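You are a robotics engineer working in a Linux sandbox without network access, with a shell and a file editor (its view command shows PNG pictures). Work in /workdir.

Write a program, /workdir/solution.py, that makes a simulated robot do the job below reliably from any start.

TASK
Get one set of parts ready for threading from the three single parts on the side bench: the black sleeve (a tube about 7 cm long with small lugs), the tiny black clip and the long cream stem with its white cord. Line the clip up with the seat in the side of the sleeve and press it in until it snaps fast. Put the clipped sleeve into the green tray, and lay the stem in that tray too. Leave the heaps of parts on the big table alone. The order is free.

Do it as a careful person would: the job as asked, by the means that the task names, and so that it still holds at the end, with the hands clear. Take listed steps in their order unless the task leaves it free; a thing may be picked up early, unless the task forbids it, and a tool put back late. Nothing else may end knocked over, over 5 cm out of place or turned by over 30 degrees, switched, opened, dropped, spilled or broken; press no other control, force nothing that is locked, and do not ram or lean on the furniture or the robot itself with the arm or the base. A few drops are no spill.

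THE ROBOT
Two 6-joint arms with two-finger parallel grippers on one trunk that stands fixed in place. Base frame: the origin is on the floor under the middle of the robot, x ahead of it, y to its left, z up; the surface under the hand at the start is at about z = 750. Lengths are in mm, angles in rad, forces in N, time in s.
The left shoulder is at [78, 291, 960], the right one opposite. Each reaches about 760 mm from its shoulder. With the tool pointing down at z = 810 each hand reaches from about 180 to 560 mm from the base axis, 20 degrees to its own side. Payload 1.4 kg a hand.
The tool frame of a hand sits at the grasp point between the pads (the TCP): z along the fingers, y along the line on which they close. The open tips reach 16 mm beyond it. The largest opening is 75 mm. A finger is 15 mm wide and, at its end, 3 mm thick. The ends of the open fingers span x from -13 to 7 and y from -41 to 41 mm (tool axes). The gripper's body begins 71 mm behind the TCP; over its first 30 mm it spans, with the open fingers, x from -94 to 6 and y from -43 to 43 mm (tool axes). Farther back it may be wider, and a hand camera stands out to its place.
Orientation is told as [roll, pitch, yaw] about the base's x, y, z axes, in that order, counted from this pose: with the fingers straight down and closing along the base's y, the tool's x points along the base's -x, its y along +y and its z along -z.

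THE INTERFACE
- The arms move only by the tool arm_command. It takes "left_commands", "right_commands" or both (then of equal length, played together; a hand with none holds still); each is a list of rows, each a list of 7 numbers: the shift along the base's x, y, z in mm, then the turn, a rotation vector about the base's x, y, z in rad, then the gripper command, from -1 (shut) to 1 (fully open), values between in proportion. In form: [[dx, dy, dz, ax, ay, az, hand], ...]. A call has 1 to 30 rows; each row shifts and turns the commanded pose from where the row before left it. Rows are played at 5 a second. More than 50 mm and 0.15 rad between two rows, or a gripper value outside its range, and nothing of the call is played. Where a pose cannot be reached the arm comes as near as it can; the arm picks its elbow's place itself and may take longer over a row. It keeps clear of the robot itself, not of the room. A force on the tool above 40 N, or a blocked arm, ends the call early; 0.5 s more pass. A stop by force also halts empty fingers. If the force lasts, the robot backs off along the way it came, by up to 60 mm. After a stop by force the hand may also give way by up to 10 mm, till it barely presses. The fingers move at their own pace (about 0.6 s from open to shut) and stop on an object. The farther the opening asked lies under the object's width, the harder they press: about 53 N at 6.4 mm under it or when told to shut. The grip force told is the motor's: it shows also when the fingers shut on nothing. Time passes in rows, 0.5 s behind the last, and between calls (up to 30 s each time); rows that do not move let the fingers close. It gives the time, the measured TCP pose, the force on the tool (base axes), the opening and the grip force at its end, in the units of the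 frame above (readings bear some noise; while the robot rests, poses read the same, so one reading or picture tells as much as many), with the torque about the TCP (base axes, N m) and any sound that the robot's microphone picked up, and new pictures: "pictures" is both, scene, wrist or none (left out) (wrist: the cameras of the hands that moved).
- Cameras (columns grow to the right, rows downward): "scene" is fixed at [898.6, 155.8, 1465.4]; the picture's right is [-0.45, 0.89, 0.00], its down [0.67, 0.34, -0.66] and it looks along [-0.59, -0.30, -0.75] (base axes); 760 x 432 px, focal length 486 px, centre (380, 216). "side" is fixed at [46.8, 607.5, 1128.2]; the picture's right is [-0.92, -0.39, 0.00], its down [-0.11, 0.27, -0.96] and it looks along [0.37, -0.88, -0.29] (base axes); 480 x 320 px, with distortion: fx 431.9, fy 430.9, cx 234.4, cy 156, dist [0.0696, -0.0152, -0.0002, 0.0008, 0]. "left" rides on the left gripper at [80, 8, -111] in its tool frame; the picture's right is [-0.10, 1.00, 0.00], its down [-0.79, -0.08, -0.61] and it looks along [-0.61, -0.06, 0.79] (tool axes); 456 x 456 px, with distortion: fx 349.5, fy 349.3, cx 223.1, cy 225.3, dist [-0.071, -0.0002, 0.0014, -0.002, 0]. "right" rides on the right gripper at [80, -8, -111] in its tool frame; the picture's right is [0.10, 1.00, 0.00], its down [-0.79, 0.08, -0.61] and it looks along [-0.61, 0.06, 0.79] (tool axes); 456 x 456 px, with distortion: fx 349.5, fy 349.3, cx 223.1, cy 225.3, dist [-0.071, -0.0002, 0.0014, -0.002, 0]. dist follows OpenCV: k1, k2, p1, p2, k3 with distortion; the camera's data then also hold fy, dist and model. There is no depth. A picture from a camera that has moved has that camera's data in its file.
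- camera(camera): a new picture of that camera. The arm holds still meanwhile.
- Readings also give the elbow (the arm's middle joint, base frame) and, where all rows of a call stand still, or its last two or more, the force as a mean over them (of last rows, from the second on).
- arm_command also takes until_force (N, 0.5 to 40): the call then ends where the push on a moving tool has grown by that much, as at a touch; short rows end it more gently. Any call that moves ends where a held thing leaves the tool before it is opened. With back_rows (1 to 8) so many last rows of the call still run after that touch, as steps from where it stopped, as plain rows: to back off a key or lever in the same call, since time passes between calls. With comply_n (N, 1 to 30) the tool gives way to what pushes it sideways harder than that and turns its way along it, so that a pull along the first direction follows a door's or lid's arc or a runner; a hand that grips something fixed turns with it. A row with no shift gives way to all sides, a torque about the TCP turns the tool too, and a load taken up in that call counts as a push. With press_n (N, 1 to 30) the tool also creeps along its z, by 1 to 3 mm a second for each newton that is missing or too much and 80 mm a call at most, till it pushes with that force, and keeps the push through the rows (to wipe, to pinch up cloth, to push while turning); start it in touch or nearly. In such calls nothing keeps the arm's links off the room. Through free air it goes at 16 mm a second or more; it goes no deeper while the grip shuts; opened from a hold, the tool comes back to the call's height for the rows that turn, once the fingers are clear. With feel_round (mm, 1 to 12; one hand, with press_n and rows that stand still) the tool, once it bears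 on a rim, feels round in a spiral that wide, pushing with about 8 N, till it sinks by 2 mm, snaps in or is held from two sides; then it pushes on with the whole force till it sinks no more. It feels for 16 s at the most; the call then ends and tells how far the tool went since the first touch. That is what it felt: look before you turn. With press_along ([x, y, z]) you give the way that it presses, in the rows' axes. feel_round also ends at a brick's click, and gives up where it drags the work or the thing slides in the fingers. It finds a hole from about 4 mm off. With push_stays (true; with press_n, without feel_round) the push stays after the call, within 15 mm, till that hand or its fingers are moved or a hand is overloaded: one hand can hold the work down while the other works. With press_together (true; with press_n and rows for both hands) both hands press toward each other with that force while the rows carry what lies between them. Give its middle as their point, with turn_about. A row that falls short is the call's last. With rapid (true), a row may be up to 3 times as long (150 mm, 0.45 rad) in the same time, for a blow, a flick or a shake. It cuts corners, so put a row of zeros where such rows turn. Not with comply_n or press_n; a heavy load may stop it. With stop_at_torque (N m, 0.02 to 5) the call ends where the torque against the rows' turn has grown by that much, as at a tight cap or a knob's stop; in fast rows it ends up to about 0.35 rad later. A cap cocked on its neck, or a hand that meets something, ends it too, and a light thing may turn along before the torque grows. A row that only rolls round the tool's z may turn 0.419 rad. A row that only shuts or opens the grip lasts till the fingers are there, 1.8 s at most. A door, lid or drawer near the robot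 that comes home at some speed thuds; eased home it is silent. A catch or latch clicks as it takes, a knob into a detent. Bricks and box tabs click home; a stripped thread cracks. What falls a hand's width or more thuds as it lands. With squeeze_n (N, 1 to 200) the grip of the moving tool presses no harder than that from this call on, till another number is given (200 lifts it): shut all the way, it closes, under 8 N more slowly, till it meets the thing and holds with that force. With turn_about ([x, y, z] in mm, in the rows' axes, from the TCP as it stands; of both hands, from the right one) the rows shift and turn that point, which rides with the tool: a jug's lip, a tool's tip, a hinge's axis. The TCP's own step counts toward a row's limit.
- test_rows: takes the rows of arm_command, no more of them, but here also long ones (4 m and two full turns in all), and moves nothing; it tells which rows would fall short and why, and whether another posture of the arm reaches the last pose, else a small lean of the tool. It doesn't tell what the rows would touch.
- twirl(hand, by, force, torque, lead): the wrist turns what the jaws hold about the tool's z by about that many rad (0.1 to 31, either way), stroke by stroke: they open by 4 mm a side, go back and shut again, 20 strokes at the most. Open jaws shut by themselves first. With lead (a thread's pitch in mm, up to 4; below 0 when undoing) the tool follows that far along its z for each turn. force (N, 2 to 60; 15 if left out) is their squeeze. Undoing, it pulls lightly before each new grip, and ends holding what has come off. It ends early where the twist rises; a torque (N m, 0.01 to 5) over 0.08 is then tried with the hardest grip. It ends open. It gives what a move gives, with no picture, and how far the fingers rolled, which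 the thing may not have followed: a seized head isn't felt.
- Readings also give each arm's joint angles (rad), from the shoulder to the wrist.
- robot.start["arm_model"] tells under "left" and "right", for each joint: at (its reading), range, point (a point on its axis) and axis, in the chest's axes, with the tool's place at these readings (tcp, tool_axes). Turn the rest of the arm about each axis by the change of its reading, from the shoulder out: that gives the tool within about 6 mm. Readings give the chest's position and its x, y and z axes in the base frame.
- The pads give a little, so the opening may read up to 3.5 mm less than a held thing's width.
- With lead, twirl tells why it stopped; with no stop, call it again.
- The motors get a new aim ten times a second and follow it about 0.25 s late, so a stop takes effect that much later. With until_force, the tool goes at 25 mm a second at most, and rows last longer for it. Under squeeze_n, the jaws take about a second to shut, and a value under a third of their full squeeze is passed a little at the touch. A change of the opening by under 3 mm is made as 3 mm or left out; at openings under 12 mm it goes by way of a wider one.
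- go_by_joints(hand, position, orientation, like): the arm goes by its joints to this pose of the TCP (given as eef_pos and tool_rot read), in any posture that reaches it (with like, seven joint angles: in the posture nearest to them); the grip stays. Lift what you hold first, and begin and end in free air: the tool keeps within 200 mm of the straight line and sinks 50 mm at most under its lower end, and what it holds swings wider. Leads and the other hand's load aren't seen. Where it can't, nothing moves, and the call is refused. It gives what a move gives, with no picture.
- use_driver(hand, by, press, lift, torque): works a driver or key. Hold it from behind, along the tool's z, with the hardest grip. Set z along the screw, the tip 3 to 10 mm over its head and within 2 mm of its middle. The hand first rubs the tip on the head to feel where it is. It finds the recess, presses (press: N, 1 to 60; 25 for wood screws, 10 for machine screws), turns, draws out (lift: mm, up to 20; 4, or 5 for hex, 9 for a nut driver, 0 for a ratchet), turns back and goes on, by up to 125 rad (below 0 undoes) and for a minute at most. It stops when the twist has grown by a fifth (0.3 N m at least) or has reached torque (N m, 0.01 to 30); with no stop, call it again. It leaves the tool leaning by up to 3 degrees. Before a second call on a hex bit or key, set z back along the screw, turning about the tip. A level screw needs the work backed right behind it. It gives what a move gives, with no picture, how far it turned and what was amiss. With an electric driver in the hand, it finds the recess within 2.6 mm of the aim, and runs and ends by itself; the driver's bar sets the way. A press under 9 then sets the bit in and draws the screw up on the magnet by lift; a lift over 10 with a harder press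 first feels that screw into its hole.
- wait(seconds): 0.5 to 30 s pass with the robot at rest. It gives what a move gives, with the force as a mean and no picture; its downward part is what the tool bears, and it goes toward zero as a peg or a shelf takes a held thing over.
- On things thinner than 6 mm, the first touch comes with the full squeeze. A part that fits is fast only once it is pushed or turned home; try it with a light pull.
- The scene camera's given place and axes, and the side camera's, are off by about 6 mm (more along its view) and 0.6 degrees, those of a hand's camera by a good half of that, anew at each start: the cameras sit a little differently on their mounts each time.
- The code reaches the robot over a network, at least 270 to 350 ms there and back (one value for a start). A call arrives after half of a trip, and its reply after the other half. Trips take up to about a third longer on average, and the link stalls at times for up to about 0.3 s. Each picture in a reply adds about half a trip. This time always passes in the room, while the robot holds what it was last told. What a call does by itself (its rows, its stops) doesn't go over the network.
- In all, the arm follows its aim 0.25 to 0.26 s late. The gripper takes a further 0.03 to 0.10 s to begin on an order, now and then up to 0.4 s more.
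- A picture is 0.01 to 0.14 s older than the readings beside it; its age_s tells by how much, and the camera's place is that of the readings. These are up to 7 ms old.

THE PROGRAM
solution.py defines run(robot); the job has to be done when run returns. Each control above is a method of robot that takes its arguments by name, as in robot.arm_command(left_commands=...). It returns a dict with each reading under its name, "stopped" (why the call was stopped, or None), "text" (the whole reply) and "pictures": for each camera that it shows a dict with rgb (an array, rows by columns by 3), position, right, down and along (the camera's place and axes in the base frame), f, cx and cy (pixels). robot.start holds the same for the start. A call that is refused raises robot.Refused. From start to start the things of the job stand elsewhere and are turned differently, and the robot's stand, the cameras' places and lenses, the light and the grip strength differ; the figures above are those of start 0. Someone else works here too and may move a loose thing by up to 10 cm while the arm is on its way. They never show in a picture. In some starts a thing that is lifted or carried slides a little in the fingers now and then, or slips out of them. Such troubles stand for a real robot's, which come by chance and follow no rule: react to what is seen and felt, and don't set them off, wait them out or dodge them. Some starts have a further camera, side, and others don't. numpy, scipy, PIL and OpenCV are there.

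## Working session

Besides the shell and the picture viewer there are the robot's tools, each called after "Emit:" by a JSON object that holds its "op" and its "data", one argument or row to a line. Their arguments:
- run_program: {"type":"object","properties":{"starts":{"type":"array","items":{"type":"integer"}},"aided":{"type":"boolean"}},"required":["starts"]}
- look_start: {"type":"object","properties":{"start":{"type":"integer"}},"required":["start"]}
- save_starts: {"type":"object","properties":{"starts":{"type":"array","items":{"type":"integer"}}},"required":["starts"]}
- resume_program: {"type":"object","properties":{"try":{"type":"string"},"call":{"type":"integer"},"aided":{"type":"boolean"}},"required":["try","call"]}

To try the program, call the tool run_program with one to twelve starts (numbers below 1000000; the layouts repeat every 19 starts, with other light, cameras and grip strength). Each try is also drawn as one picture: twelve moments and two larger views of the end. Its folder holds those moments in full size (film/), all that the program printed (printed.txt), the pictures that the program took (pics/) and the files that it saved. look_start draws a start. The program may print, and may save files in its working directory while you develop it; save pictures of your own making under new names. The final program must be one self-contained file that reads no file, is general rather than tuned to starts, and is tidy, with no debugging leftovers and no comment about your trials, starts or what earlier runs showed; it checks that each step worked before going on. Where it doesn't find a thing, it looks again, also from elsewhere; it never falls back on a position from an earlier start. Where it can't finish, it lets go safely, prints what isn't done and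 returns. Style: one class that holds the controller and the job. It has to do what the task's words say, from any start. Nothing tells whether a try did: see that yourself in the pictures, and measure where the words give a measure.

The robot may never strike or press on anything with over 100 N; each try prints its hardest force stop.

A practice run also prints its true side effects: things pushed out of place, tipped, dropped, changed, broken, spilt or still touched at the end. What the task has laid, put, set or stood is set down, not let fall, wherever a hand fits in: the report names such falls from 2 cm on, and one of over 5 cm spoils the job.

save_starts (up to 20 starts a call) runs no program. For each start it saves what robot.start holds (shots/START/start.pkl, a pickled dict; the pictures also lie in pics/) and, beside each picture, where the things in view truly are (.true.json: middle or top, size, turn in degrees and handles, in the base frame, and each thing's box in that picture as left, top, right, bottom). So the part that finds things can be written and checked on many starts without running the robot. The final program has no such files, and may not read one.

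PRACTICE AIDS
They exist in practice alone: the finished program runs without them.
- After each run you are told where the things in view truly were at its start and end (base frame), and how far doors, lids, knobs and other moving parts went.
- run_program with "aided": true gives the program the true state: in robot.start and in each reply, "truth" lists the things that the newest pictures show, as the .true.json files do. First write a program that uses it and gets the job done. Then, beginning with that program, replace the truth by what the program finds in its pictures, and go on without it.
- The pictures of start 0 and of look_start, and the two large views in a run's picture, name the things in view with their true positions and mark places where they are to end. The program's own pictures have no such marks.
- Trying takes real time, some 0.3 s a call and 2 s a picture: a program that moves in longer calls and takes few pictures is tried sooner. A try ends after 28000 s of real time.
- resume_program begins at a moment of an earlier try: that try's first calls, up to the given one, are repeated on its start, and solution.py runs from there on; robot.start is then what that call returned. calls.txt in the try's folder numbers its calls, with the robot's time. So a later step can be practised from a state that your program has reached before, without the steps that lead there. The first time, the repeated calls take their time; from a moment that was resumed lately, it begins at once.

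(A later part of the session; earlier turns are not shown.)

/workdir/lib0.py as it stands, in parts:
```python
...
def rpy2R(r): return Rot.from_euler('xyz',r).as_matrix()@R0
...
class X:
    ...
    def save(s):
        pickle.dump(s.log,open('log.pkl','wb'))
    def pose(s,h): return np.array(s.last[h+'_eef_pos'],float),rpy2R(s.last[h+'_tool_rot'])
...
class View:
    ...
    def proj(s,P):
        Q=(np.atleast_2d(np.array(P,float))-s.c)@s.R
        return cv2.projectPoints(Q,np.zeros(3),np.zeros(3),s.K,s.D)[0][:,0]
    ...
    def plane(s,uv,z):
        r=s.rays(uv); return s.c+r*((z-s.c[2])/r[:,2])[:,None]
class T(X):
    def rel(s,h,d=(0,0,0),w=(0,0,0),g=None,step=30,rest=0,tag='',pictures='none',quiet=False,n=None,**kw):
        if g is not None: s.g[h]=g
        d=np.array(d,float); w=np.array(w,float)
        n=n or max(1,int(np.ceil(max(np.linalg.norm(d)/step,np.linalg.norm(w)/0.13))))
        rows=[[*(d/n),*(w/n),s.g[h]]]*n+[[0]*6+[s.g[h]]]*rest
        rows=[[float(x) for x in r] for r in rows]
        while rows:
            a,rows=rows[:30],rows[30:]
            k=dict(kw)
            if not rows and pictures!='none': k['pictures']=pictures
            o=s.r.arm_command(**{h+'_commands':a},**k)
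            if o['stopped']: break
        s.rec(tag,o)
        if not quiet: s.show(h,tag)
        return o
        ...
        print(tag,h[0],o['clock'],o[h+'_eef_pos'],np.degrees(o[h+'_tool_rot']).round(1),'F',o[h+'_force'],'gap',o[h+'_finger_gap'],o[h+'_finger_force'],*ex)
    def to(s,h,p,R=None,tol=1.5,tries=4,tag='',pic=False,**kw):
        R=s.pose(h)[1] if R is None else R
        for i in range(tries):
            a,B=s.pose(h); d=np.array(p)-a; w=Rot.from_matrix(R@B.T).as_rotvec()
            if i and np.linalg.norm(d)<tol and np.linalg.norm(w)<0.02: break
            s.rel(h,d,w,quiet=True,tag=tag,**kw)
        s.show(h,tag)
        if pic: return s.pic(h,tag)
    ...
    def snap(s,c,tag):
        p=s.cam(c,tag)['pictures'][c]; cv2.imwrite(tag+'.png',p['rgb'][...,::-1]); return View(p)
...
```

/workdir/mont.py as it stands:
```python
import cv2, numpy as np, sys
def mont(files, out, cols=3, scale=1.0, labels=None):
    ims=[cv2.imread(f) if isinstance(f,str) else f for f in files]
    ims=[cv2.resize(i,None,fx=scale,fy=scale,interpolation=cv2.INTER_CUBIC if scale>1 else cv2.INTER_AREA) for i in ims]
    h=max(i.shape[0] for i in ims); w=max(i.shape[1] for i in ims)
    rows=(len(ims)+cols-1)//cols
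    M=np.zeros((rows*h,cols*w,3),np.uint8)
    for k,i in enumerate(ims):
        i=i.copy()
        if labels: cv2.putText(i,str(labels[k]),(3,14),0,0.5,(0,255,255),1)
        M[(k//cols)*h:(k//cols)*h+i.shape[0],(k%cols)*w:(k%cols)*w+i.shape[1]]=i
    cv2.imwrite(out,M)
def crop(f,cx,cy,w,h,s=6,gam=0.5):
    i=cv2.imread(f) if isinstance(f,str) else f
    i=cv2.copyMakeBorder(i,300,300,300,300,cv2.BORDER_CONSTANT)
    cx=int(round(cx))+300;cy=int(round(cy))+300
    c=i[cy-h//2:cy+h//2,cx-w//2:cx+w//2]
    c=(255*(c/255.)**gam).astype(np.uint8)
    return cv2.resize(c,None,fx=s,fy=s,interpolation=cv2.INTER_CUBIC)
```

View /workdir/v/a.png

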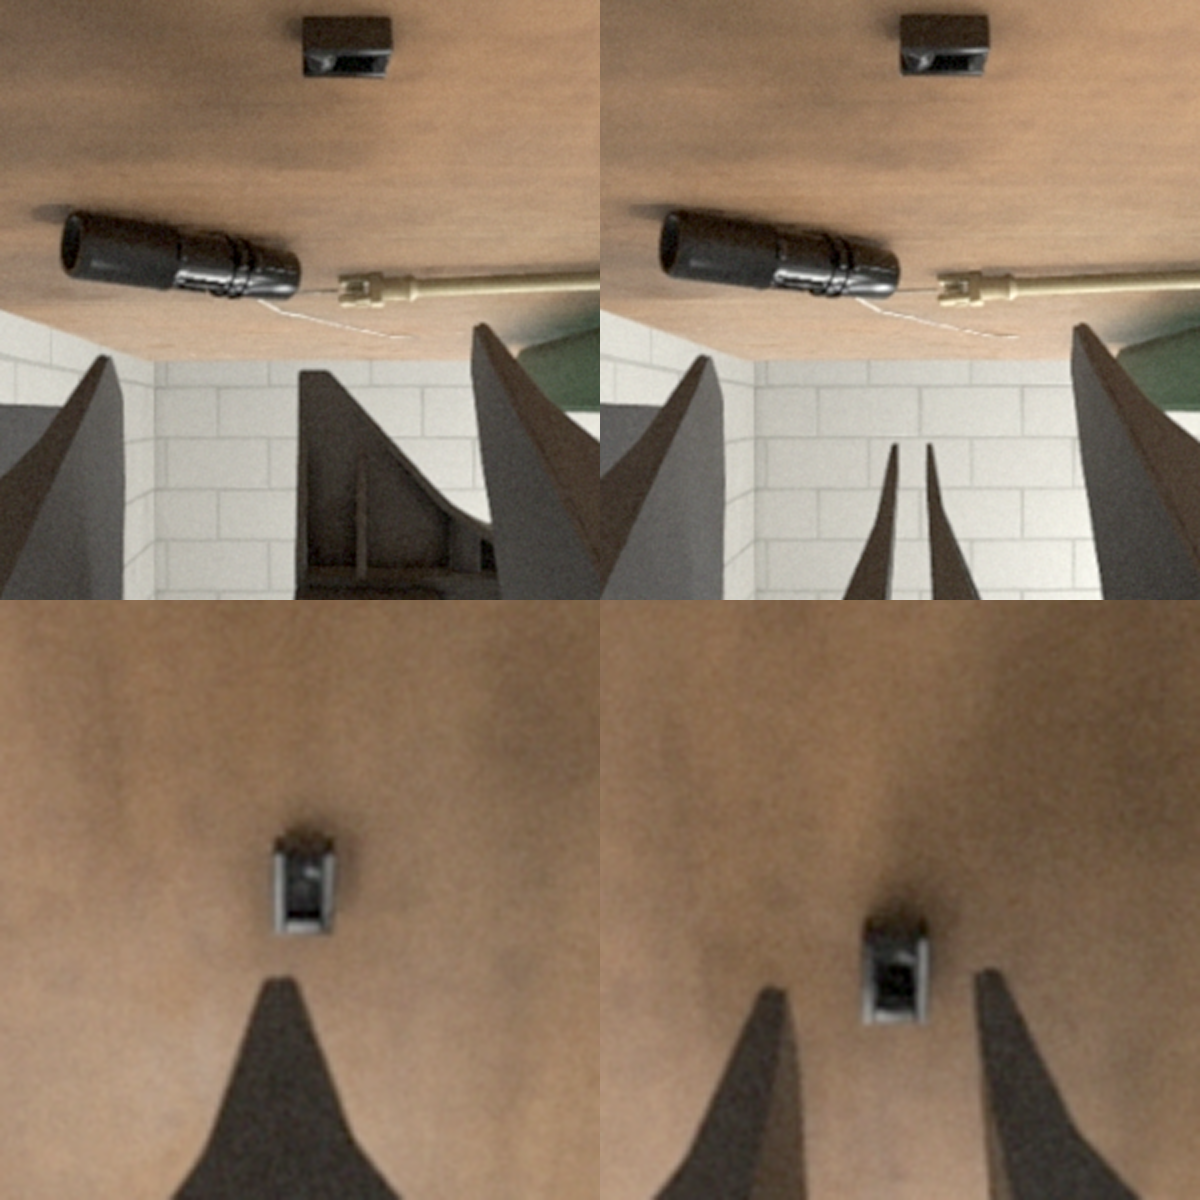

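```bash
cd /workdir; cat > e5.py <<'EOF'
def run(robot):
    x=T(robot)
    P=np.pi
    x.to('right',[330,-300,950],rpy2R([0,0,0]),tries=1)
    def look(h,tgt,yaw,pitch,dist,up,tag):
        R=rpy2R([0,pitch,yaw])
        cam=np.array([80,8 if h=='left' else -8,-111.]); a=np.array([-.61,-.06 if h=='left' else .06,.79]); dn=np.array([-.79,0,-.61])
        v=a-dn*up; v/=np.linalg.norm(v)
        p=np.array(tgt)-R@(cam+v*dist)
        p[2]=max(p[2],768)
        x.to(h,x.pose(h)[0]*[1,1,0]+[0,0,830],tries=1)
        x.to(h,p*[1,1,0]+[0,0,830],R,tries=1)
        x.to(h,p+[0,0,10],R,tries=1)
        x.to(h,p,R,tag=tag,pic=True)
        for k in range(3): x.snap(h,tag+str(k))
    look('right',[330,70,753],0.0,-0.65,76,0.5,'a')
    look('right',[330,70,753],0.8,-0.65,76,0.5,'b')
    look('right',[330,70,753],1.57,-0.65,76,0.5,'c')
    look('right',[330,70,753],2.3,-0.65,76,0.5,'d')
    look('right',[294,-32,765],0.89,-0.5,80,0.5,'e')
    look('right',[294,-32,765],2.46,-0.5,80,0.45,'f')
    look('right',[294,-32,765],-0.68,-0.5,80,0.45,'g')
    x.save()
EOF
cat lib0.py e5.py > solution.py
```

```text
(no output)
```

Emit:
{"op": "run_program", "data": {
  "starts": [0],
  "aided": true
}}

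```text
start 0: the program ran to its end; ended at 87 s after 78 calls; force stops 0; side effects: none; picture: runs/006_start0/film.png
truly, at the start (base frame, mm): spare black sleeve middle [294.0, -32.0, 758.0], turned -39.0 degrees; green tray middle [575.0, -173.0, 776.0], turned 2.0 degrees; spare stem middle [439.0, -74.0, 754.0], turned 10.0 degrees; loose clip middle [330.0, 70.0, 752.0], turned 180.0 degrees; stem's tied cord middle [339.0, -191.0, 752.0]
truly, at the end (base frame, mm): spare black sleeve middle [294.0, -32.0, 758.0], turned -39.0 degrees; green tray middle [575.0, -173.0, 776.0], turned 2.0 degrees; spare stem middle [439.0, -74.0, 754.0], turned 10.0 degrees; loose clip middle [330.0, 70.0, 752.0], turned 180.0 degrees; stem's tied cord middle [339.0, -191.0, 752.0]
 0.0 right hand out of reach, approached as far as the arm can: row 1 (row 1: the arm would meet the other arm; short by 14.0 mm and 0.122 rad)
 r 37.9 [386.9, 2.1, 829.9] [  0.2 -29.6   2.8] F [-0.4, -2.1, 0.2] gap 75.0 0.2
 r 41.0 [366.6, 49.9, 827.7] [ -4.  -33.2  70. ] F [2.9, -8.0, -2.6] gap 74.2 0.1 right hand out of reach, approached as far as the arm can: row 11 (row 11: the arm would meet the other arm; short by 6.0 mm and 0.07 rad)
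 r 42.2 [366.6, 49.9, 827.9] [ -4.  -33.2  70.1] F [7.9, -4.8, -2.7] gap 74.5 0.1 right hand out of reach, approached as far as the arm can: row 1 (row 1: the arm would meet the other arm; short by 14.0 mm and 0.122 rad)
d r 46.7 [366.5, 50.1, 827.8] [ -4.  -33.2  70.1] F [6.7, -4.5, -3.1] gap 74.5 0.1 right hand out of reach, approached as far as the arm can: row 1 (row 1: the arm would meet the other arm; short by 14.0 mm and 0.122 rad)
 r 50.8 [366.3, 50.2, 827.9] [ -4.  -33.2  70.1] F [7.4, -3.6, -4.7] gap 74.5 0.1
 r 52.3 [334.7, 31.5, 826.2] [  1.6 -31.2  50.1] F [16.5, 4.3, -5.1] gap 74.2 0.0
 r 53.7 [333.4, 44.9, 801.7] [  2.1 -32.4  52.7] F [4.5, -3.0, 2.2] gap 74.5 0.0 the right forearm leant on something, up to 9 N
e r 58.5 [333.0, 30.8, 764.2] [  0.9 -28.7  51.1] F [4.3, -0.5, 8.3] gap 74.8 0.2
 r 63.1 [288.5, -20.9, 789.8] [  1.  -14.3  51.4] F [0.4, -0.3, -2.0] gap 75.0 0.1
 r 66.6 [240.4, 9.6, 835.7] [ -0.6 -28.8 140.4] F [-4.1, -4.0, -0.5] gap 75.0 0.1
 r 67.9 [240.1, 12.1, 781.0] [ -0.4 -28.8 141.3] F [-0.3, -1.6, 3.4] gap 75.0 0.0
f r 72.4 [240.0, 12.0, 780.9] [ -0.4 -28.8 141.3] F [0.5, -0.7, 2.3] gap 75.0 0.0 right hand out of reach, approached as far as the arm can: row 1 (row 1: the arm would meet the robot's body; short by 13.0 mm and 0.0 rad)
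 r 76.8 [238.8, 10.2, 820.3] [  0.9 -28.8 140.7] F [0.0, -0.3, -2.5] gap 75.0 0.0
 r 78.5 [250.3, 1.3, 829.1] [  0.  -28.9 165.7] F [-2.8, -3.1, 0.4] gap 75.0 0.1 right hand out of reach, approached as far as the arm can: row 4 (row 4: joint 6 at its end (1 is at the shoulder); short by 5.0 mm and 0.07 rad)
 r 79.6 [250.0, 1.7, 829.1] [  0.  -28.7 165.9] F [-3.4, -4.3, 0.7] gap 75.0 0.0 right hand out of reach, approached as far as the arm can: row 1 (row 1: joint 6 at its end (1 is at the shoulder); short by 7.0 mm and 0.122 rad)
g r 84.0 [249.8, 2.4, 827.7] [  0.4 -28.3 166.6] F [-3.2, -3.9, -0.2] gap 75.0 0.1 right hand out of reach, approached as far as the arm can: row 1 (row 1: joint 6 at its end (1 is at the shoulder); short by 7.0 mm and 0.122 rad)
```

```bash
cd /workdir; sed -i "s/x.to('right',\[330,-300,950\],rpy2R(\[0,0,0\]),tries=1)/x.to('left',[250,420,980],rpy2R([0,0,0]),tries=1)/; s/look('right',\[294,-32,765\],2.46,-0.5,80,0.45,'f')/look('right',[294,-32,765],0.1,-0.5,80,0.45,'f')/" e5.py; sed -i "s/def to(s,h,p,R=None,tol=1.5,tries=4,tag='',pic=False,\*\*kw):/def to(s,h,p,R=None,tol=1.5,tries=4,tag='',pic=False,**kw):/; s/^        s.show(h,tag)$/        if tag or 'reach' in s.last['text'] or s.last['stopped']: s.show(h,tag)/" lib0.py; cat lib0.py e5.py > solution.py
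```

```text
(no output)
```

Emit:
{"op": "run_program", "data": {
  "starts": [0],
  "aided": true
}}

```text
start 0: the program ran to its end; ended at 79 s after 66 calls; force stops 0; side effects: none; picture: runs/007_start0/film.png
truly, at the start (base frame, mm): spare black sleeve middle [294.0, -32.0, 758.0], turned -39.0 degrees; green tray middle [575.0, -173.0, 776.0], turned 2.0 degrees; spare stem middle [439.0, -74.0, 754.0], turned 10.0 degrees; loose clip middle [330.0, 70.0, 752.0], turned 180.0 degrees; stem's tied cord middle [339.0, -191.0, 752.0]
truly, at the end (base frame, mm): spare black sleeve middle [294.0, -32.0, 758.0], turned -39.0 degrees; green tray middle [575.0, -173.0, 776.0], turned 2.0 degrees; spare stem middle [439.0, -74.0, 754.0], turned 10.0 degrees; stem's tied cord middle [339.0, -191.0, 752.0]; loose clip middle [330.0, 70.0, 752.0], turned 180.0 degrees
a r 10.2 [404.0, 73.4, 768.7] [ -0.3 -37.3   0.1] F [-0.2, 1.0, 4.6] gap 74.8 0.2
b r 22.6 [379.5, 127.2, 768.1] [  0.  -37.4  45.9] F [0.3, -0.5, 2.1] gap 75.0 0.1
c r 31.6 [325.6, 143.9, 768.2] [  0.  -37.3  90.1] F [0.1, -2.0, 3.6] gap 74.8 0.1
d r 40.6 [276.5, 123.0, 768.7] [ 1.000e-01 -3.750e+01  1.319e+02] F [-5.3, -6.0, 3.1] gap 75.0 0.0
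e r 51.8 [335.6, 26.3, 767.1] [  0.  -28.7  51. ] F [-4.4, -5.5, 3.3] gap 75.0 0.0
f r 63.1 [362.9, -22.3, 767.6] [ -0.1 -28.6   5.4] F [-2.7, -1.6, 1.0] gap 75.0 0.0
g r 75.8 [350.5, -74.4, 767.8] [ -0.3 -28.8 -38.7] F [-1.3, -1.5, -0.4] gap 75.0 0.0
```

```bash
cd /workdir; python3 -c "
from mont import *
d='runs/007_start0/'
def avg(t): return np.mean([cv2.imread(d+t+k+'.png') for k in ('','0','1','2')],0)
def cen(i,box):
    m=(i.max(2)<55).astype(np.uint8); m[165:]=0
    n,l,s,c=cv2.connectedComponentsWithStats(cv2.morphologyEx(m,cv2.MORPH_CLOSE,np.ones((5,5))))
    k=min(range(1,n),key=lambda k: 1e9 if s[k,4]<300 else np.hypot(*(c[k]-[228,60]))); return c[k]
A=[]
for t in 'abcd':
    i=avg(t); c=cen(i,0); A.append(crop(i,*c,90,80,6,0.45))
mont(A,'v/a.png',2)
A=[]
for t in 'efg':
    i=avg(t); A.append(crop(i,228,100,330,200,3,0.45))
mont(A,'v/b.png',2)
"
```

```text
(no output)
```

View /workdir/v/a.png

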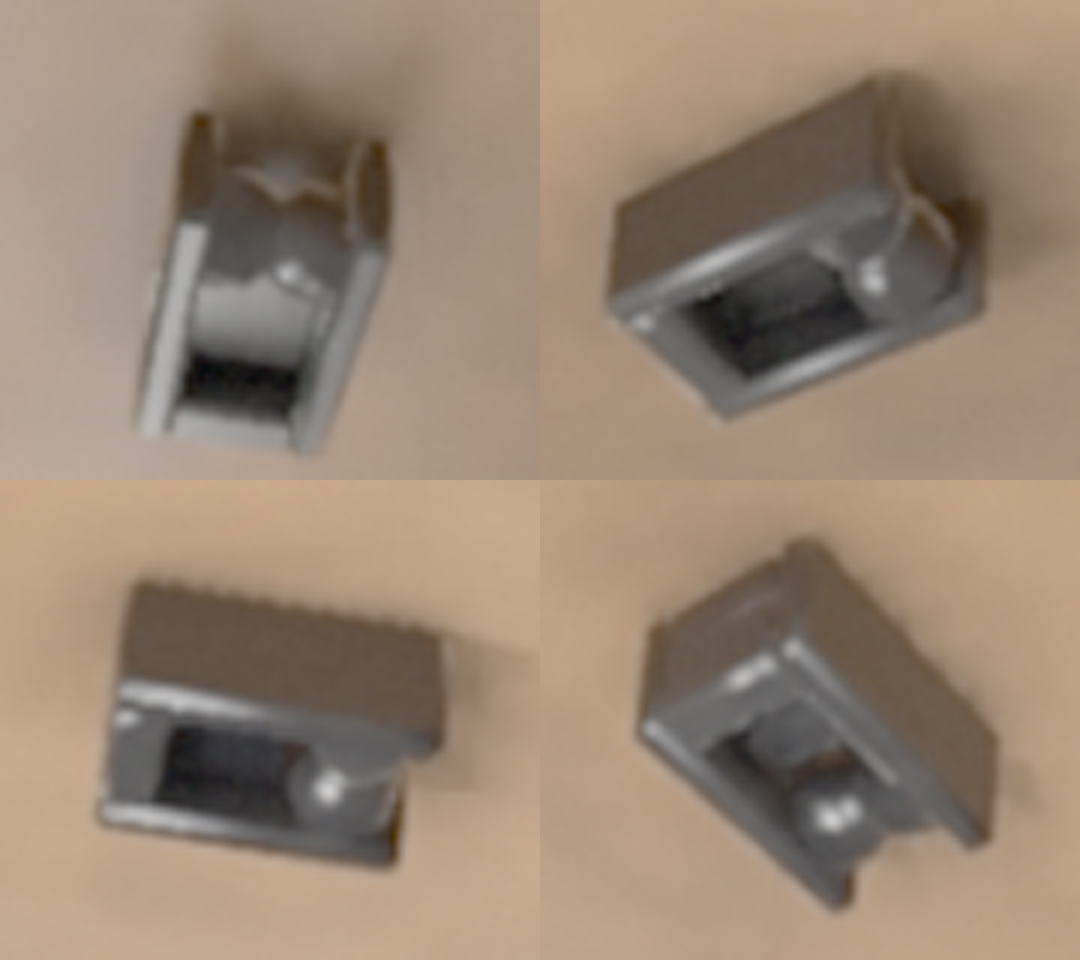

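View /workdir/v/b.png

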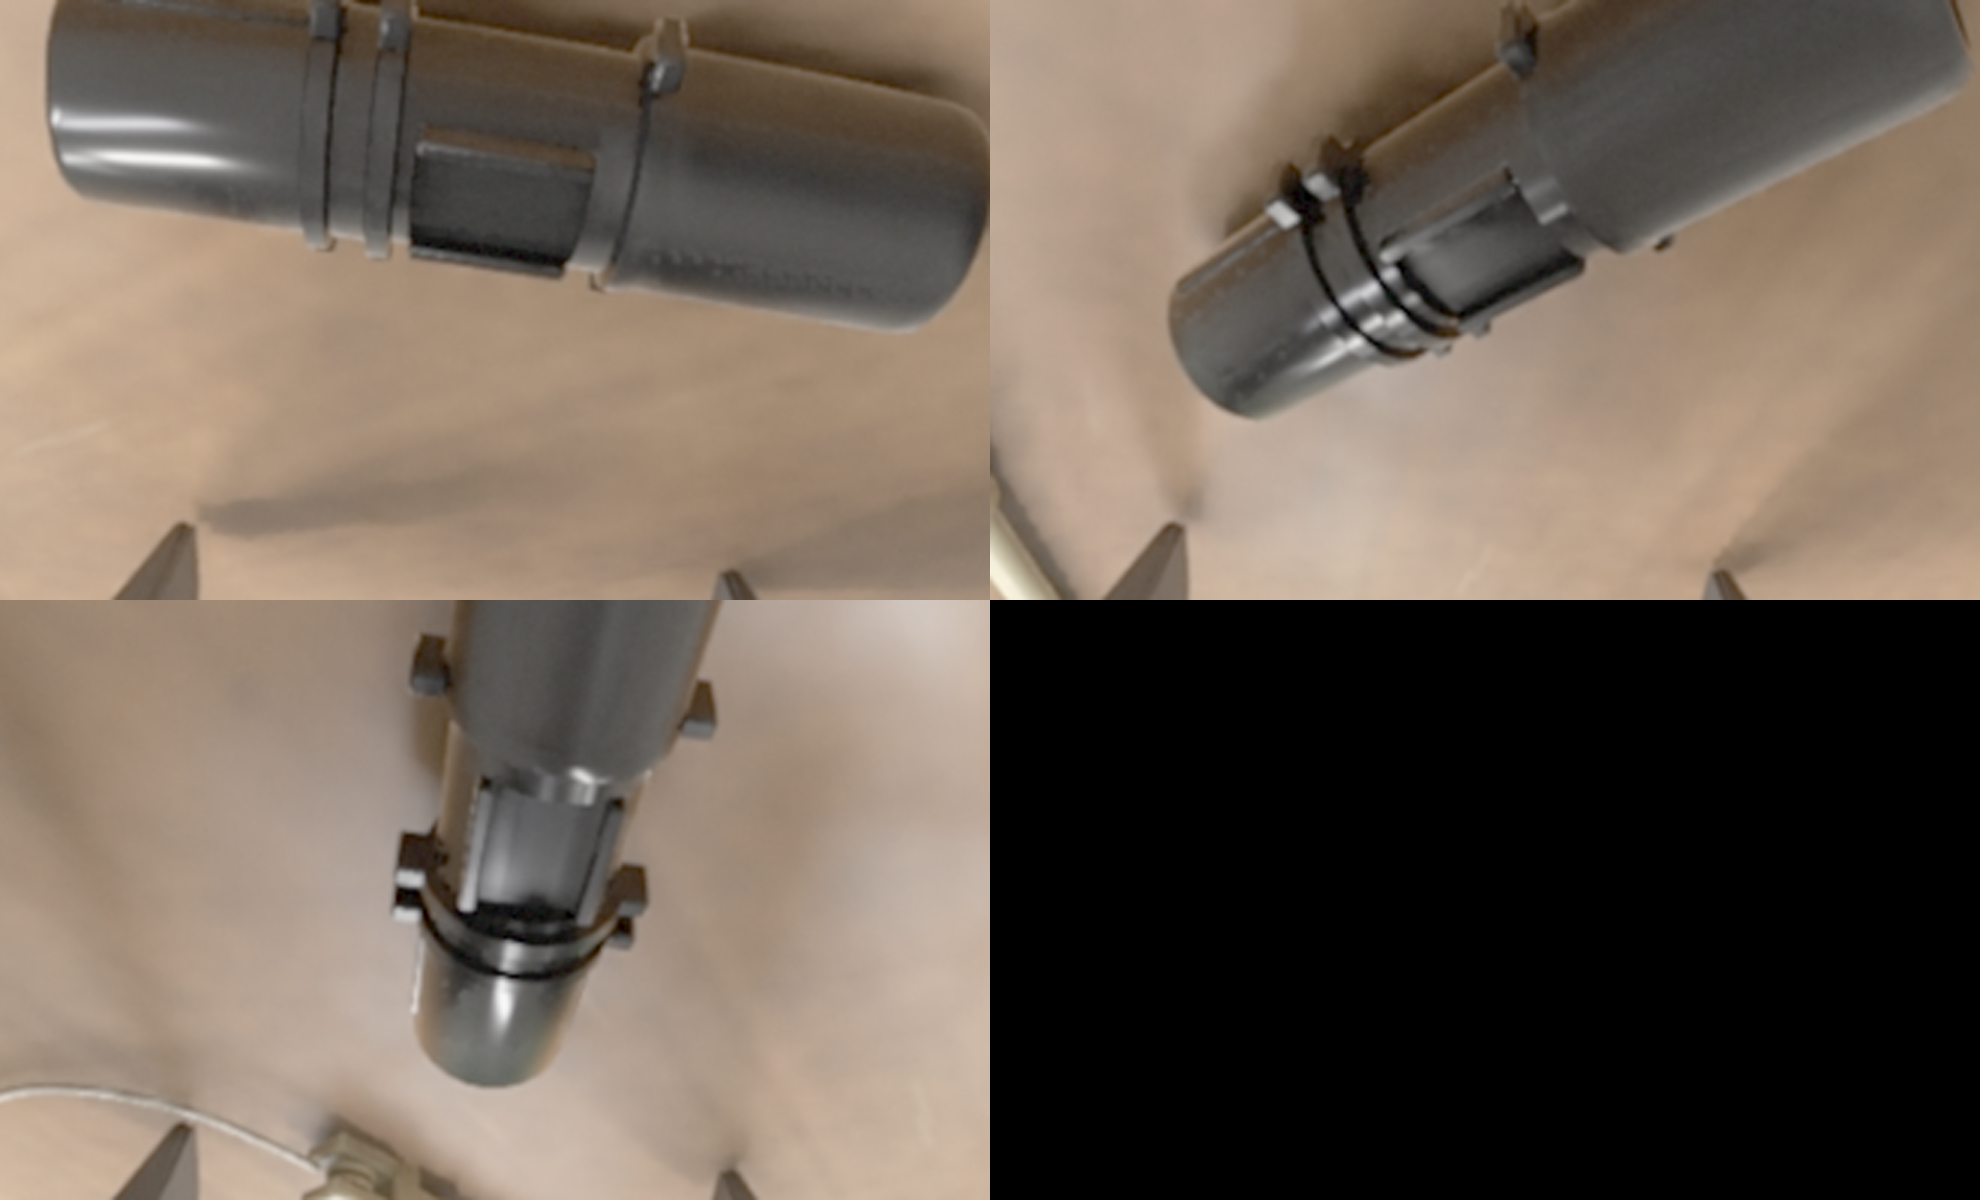

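```bash
cd /workdir
cat > a4.py <<'EOF'
from lib0 import *
from mont import *
import json
def load(f):
    p=json.load(open(f+'.json')); p['rgb']=cv2.imread(f+'.png')[...,::-1]; return View(p)
def ortho(v,x0,y0,n,res):
    g=np.mgrid[0:n,0:n].reshape(2,-1).T*res
    P=np.c_[g+[x0,y0],np.full(len(g),750.)]
    uv=v.proj(P).reshape(n,n,2).astype(np.float32)
    a=cv2.remap(v.rgb.astype(np.float32),uv[...,0],uv[...,1],cv2.INTER_LINEAR)
    l=np.log(a.sum(2)+10)
    return np.clip(128+1200*(cv2.GaussianBlur(l,(0,0),1.2)-cv2.GaussianBlur(l,(0,0),8)),0,255).astype(np.uint8)
if __name__=='__main__':
    A=[ortho(load('runs/002_start0/pics/'+f),250,-80,500,0.6) for f in('000_left','001_left','004_left','010_right','011_right','012_right')]
    mont([cv2.cvtColor(a,cv2.COLOR_GRAY2BGR) for a in A],'v/a.png',3)
EOF
python3 a4.py
```

```text
(no output)
```

View /workdir/v/a.png

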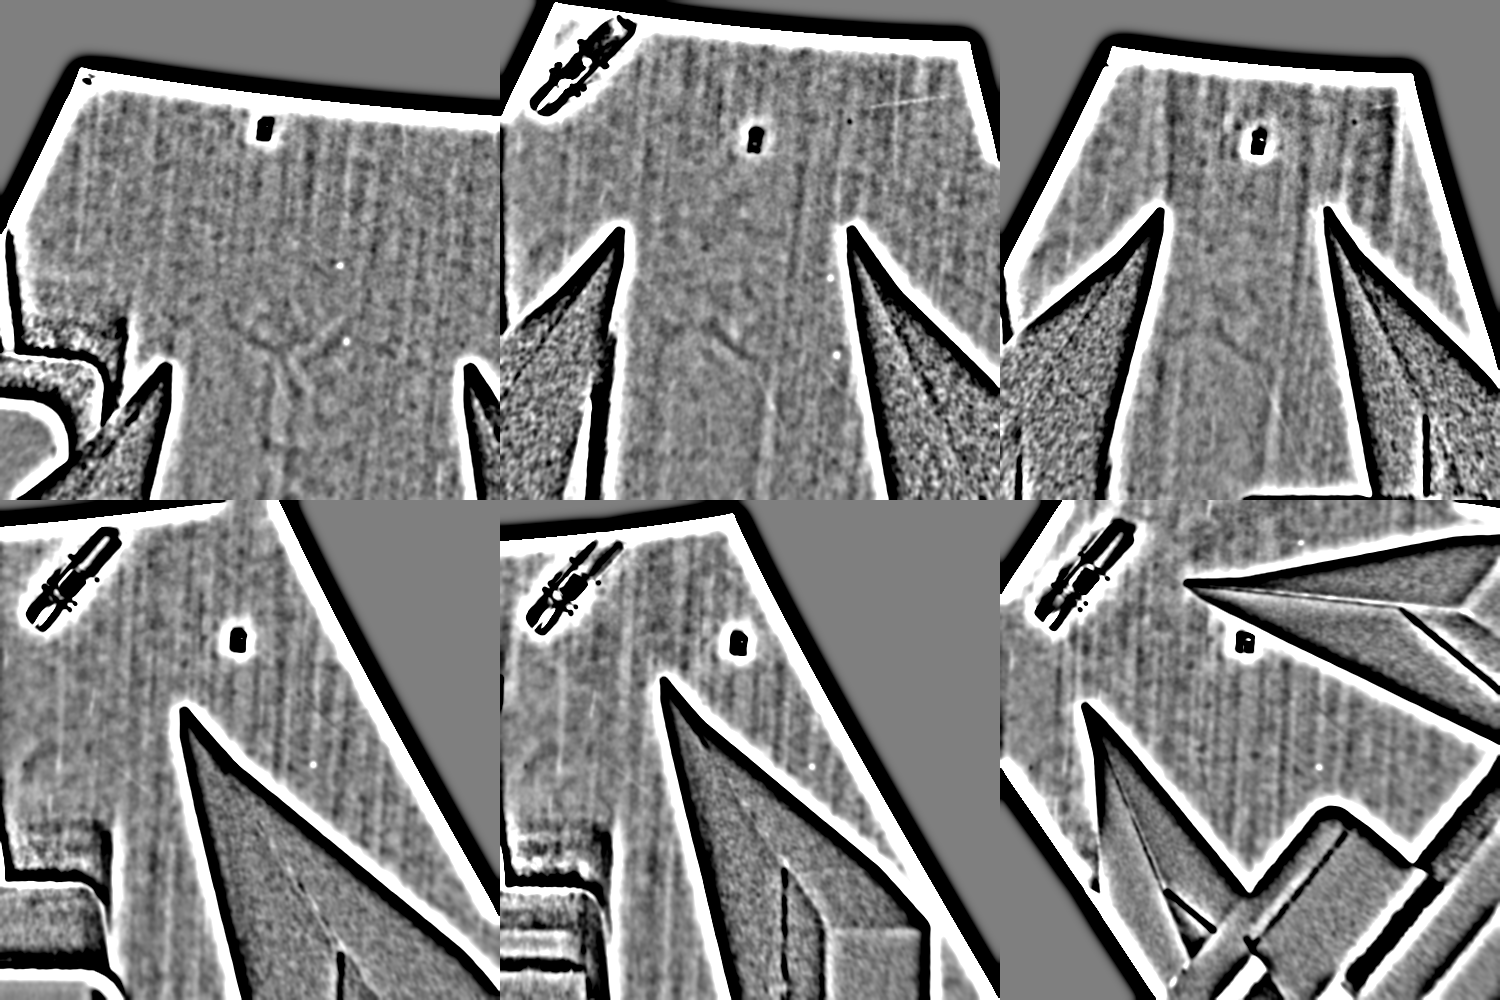

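```bash
cd /workdir; cat > fit0.py <<'EOF'
from scipy.ndimage import map_coordinates, gaussian_filter
def box(x0,x1,y0,y1,z0,z1): return np.array([[x,y,z] for x in(x0,x1) for y in(y0,y1) for z in(z0,z1)],float)
_A=np.linspace(0,2*np.pi,36,endpoint=False)
def tube(x0,x1,r0,r1=None):
    return np.vstack([np.c_[np.full(len(_A),x),r*np.cos(_A),r*np.sin(_A)] for x,r in((x0,r0),(x1,r1 or r0))])
def pix(v,P):
    Q=(P-v.c)@v.R; x=Q[:,0]/Q[:,2]; y=Q[:,1]/Q[:,2]; r=x*x+y*y; k1,k2,p1,p2,k3=v.D
    k=1+r*(k1+r*(k2+r*k3))
    return np.c_[v.K[0,0]*(x*k+2*p1*x*y+p2*(r+2*x*x))+v.K[0,2],v.K[1,1]*(y*k+p1*(r+2*y*y)+2*p2*x*y)+v.K[1,2]]
def outline(v,parts,hide=(),step=1.5,margin=2.5):
    uv=[pix(v,p) for p in parts]; off=np.cumsum([0]+[len(p) for p in parts])
    hulls=[cv2.convexHull(u.astype(np.float32),returnPoints=False)[:,0] for u in uv]
    def depth(poly,q):
        e=np.roll(poly,-1,0)-poly; n=np.c_[e[:,1],-e[:,0]]/np.maximum(np.hypot(*e.T),1e-9)[:,None]
        return (q@n.T-(n*poly).sum(1)).max(1)
    polys=[u[h] for u,h in zip(uv,hulls)]
    hid=[cv2.convexHull(pix(v,p).astype(np.float32))[:,0].astype(float) for p in hide]
    out=[]
    for k,(poly,h) in enumerate(zip(polys,hulls)):
        e=np.roll(poly,-1,0)-poly; L=np.hypot(*e.T); c=np.r_[0,np.cumsum(L)]
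        s=np.arange(step/2,c[-1],step); i=np.searchsorted(c,s)-1; t=(s-c[i])/L[i]
        q=poly[i]+e[i]*t[:,None]; n=np.c_[e[i,1],-e[i,0]]/L[i][:,None]
        ok=(q>4).all(1)&(q<np.array(v.rgb.shape[1::-1])-5).all(1)
        for j,o in enumerate(polys):
            if j!=k: ok&=(depth(o,q)>0)&(depth(o,q+2*n)>0.5)
        for o in hid: ok&=(depth(o,q)>margin)&(depth(o,q+3*n)>margin)
        out.append(np.c_[off[k]+h[i],off[k]+np.roll(h,-1)[i],t,n,np.full(len(t),k)][ok])
    o=np.vstack(out)
    return o[:,0].astype(int),o[:,1].astype(int),o[:,2:3],o[:,3:5],o[:,5].astype(int)
def warm(v):
    if not hasattr(v,'warm'):
        a=v.rgb.astype(np.float32); v.warm=gaussian_filter(a[...,0]-0.35*a[...,2]+0.2*a[...,1],0.6)
    return v.warm
def edges(v,q,n,reach):
    d=np.arange(-reach-1,reach+1.01,0.5); tn=np.c_[-n[:,1],n[:,0]]
    prof=0
    for a in(-0.7,0,0.7):
        p=q[:,None]+a*tn[:,None]+d[None,:,None]*n[:,None]
        prof=prof+map_coordinates(warm(v),[p[...,1],p[...,0]],order=1,mode='nearest')/3
    g=(prof[:,2:]-prof[:,:-2]); d=d[1:-1]
    sc=g/(prof[:,1:-1]+40)**0.5*np.exp(-0.3*(d/reach)**2)
    i=np.argmax(sc[:,1:-1],1)+1; r=np.arange(len(q))
    a,b,c=g[r,i-1],g[r,i],g[r,i+1]
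    sub=np.clip(0.5*(a-c)/np.minimum(a-2*b+c,-1e-6),-1,1)
    return d[i]+0.5*sub,b
def fit(views,model,x0,sig,reaches=(8,5,3,2,2),prior=None,hide=None,skip=None):
    """model(x,k)->list of convex parts in the frame of view k"""
    x=np.array(x0,float); sig=np.array(sig,float); prior=x.copy() if prior is None else np.array(prior,float)
    free=np.nonzero(sig>0)[0]
    for reach in reaches:
        JJ=[];rr=[];ww=[];info=[]
        for k,v in enumerate(views):
            parts=model(x,k); a,b,t,n,pid=outline(v,parts,hide(x,k) if hide else ())
            P=np.vstack(parts); pts=lambda P: pix(v,P[a]*(1-t)+P[b]*t)
            if skip is not None:
                ok=~skip(k,pts(P),n); a,b,t,n,pid=a[ok],b[ok],t[ok],n[ok],pid[ok]
            if len(a)==0: continue
            q=pts(P); r,g=edges(v,q,n,reach)
            J=[]
            for j in free:
                y=x.copy(); y[j]+=sig[j]*1e-3
                J.append(((pts(np.vstack(model(y,k)))-q)*n).sum(1)*1e3)
            JJ.append(np.array(J).T); rr.append(r); ww.append(np.clip((g-2)/8,0,1)); info.append((q,n,r,g,pid))
        J=np.vstack(JJ); r=np.concatenate(rr); w0=np.concatenate(ww); z=((x-prior)[free]/sig[free]); d=np.zeros(len(free))
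        for s in (reach,reach/2,reach/3,max(reach/5,0.5),max(reach/5,0.5)):
            w=w0/(1+((r-J@d)/s)**2)**2/0.8**2
            H=J.T@(J*w[:,None])+np.eye(len(free)); d=np.linalg.solve(H,J.T@(w*r)-z)
        x[free]+=d*sig[free]
    res=r-J@d
    sd=np.zeros(len(x)); sd[free]=np.sqrt(np.diag(np.linalg.inv(H)))*sig[free]
    return x,sd,float(np.mean((abs(res)<1)*w0)),info
def draw(v,info,s=4,pad=20,gam=0.6):
    q,n,r,g,pid=info
    lo=np.maximum(q.min(0)-pad,0).astype(int); hi=(q.max(0)+pad).astype(int)
    im=(255*(v.rgb[lo[1]:hi[1],lo[0]:hi[0],::-1]/255.)**gam).astype(np.uint8)
    im=cv2.resize(im,None,fx=s,fy=s,interpolation=cv2.INTER_CUBIC)
    for p,e,gg in zip(q,q+n*r[:,None],g):
        cv2.circle(im,tuple(np.round((p-lo+.5)*s-.5).astype(int).tolist()),1,(0,255,0),-1)
        if gg>4: cv2.circle(im,tuple(np.round((e-lo+.5)*s-.5).astype(int).tolist()),1,(0,0,255),-1)
    return im
def posed(parts,x):
    R=Rot.from_euler('xyz',x[3:6]).as_matrix()
    return [p@R.T+x[:3] for p in parts]
EOF
cat > a5.py <<'EOF'
exec(open('lib0.py').read()); exec(open('fit0.py').read())
from mont import *
import json
np.set_printoptions(linewidth=200,suppress=True,precision=2)
def load(f):
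    p=json.load(open(f+'.json')); p['rgb']=cv2.imread(f+'.png')[...,::-1]; return View(p)
def logged(run):
    out={}
    for tag,o,c in pickle.load(open(f'runs/{run}/log.pkl','rb')):
        for h,p in (o.get('pictures') or {}).items():
            if h in('left','right'): out[tag]=View(p); out[tag].o=o; out[tag].h=h
    return out
def dark_center(v,area=(800,1e9),near=None):
    m=(warm(v)<50).astype(np.uint8)
    n,l,s,c=cv2.connectedComponentsWithStats(cv2.morphologyEx(m,cv2.MORPH_CLOSE,np.ones((3,3))))
    k=min(range(1,n),key=lambda k: np.hypot(*(c[k]-near)) if area[0]<s[k,4]<area[1] else 1e9); return c[k]
def sleeve(d):
    r1,r2,x1,xa,xb,xc,rr,ly,lz,lw,r3,rail,s0,s1=d
    P=[tube(-34,x1,r1),tube(x1,xb,r2),tube(xb,34,r2,r3),tube(xa-lw,xa+lw,rr),tube(xb-lw,xb+lw,rr)]
    P+=[box(x-lw,x+lw,-ly,ly,-lz,lz) for x in(xa,xb,xc)]+[box(s0,s1,-4.2,4.2,0,rail)]
    return P
if __name__=='__main__':
    V=logged('007_start0'); V=[V['e'],V['f'],V['g']]+[load('runs/002_start0/pics/'+f) for f in('010_right','012_right','014_right')]+[load('runs/004_start0/pics/'+f) for f in('013_left','016_left','018_left')]
    d0=[8.4,7.4,-6,10.5,15,-5.5,8.3,11.3,1.5,0.8,7.2,8,-3,8.5]
    X=[]
    for i,v in enumerate(V):
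        x=np.array([294,-32,758.5,0,0,np.radians(-39)])
        if i>2: x[:3]=v.plane([dark_center(v,(2000,20000),v.proj(x[:3])[0])],758.5)[0]
        x,sd,sc,info=fit([v],lambda x,k:posed(sleeve(d0),x),x,[8,8,5,.05,.05,.1],(25,20,15,10,8,5,3,2)); X.append(x); print(x[:3],np.degrees(x[3:]),sc)
    x0=np.r_[d0,np.ravel(X)]; n=len(d0)
    x,sd,sc,info=fit(V,lambda x,k:posed(sleeve(x[:n]),x[n+6*k:n+6*k+6]),x0,[1]*n+[8,8,5,.05,.05,.1]*len(V),(6,5,4,3,3,2,2,2))
    print(x[:n],sd[:n],sc)
    for k in range(len(V)): y=x[n+6*k:n+6*k+6]; print(y[:3],np.degrees(y[3:]))
    mont([draw(v,i,3 if k>2 else 2) for k,(v,i) in enumerate(zip(V,info))],'v/a.png',3)
EOF
python3 a5.py
```

```text
[295.35 -28.89 757.37] [  0.46  -0.79 -42.95] 0.5486111640930176
[300.1  -31.25 755.65] [ -6.74  -2.45 -44.19] 0.522067666053772
[297.3  -33.32 758.02] [ -4.21  -1.46 -42.59] 0.5586599111557007
[295.89 -36.   754.21] [ -1.23  -3.83 -41.93] 0.7782105207443237
[295.51 -31.99 756.4 ] [ -2.28  -1.83 -41.63] 0.7159107327461243
[295.4  -32.62 757.59] [ -1.82  -3.34 -42.06] 0.7432872653007507
[297.44 -29.08 755.29] [  0.33  15.7  -47.51] 0.4641946256160736
[298.08 -42.4  763.64] [  0.17  -2.48 -43.57] 0.7509329915046692
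[305.23 -37.04 767.42] [ -3.96   3.99 -55.27] 0.596913754940033
[ 8.39  7.47 -6.65 10.58 15.18 -8.38  9.01 11.04  2.21  0.78  7.7   8.1  -4.04  8.09] [0.02 0.03 0.13 0.06 0.06 0.07 0.04 0.05 0.07 0.03 0.04 0.05 0.1  0.12] 0.6980929970741272
[295.54 -28.81 756.95] [ -1.63   0.84 -41.84]
[299.55 -31.86 756.37] [ -8.88   0.55 -42.24]
[298.52 -34.52 757.86] [  0.51   1.36 -41.7 ]
[295.93 -35.99 753.5 ] [ -2.02  -3.92 -42.19]
[295.41 -32.02 756.46] [ -2.06  -1.73 -41.83]
[295.32 -32.53 757.21] [ -2.21  -2.81 -42.2 ]
[297.3  -29.8  754.55] [  1.18  15.5  -48.4 ]
[297.97 -42.63 763.32] [  1.29  -1.42 -44.47]
[305.12 -37.14 767.32] [ -8.52   4.48 -56.01]
```

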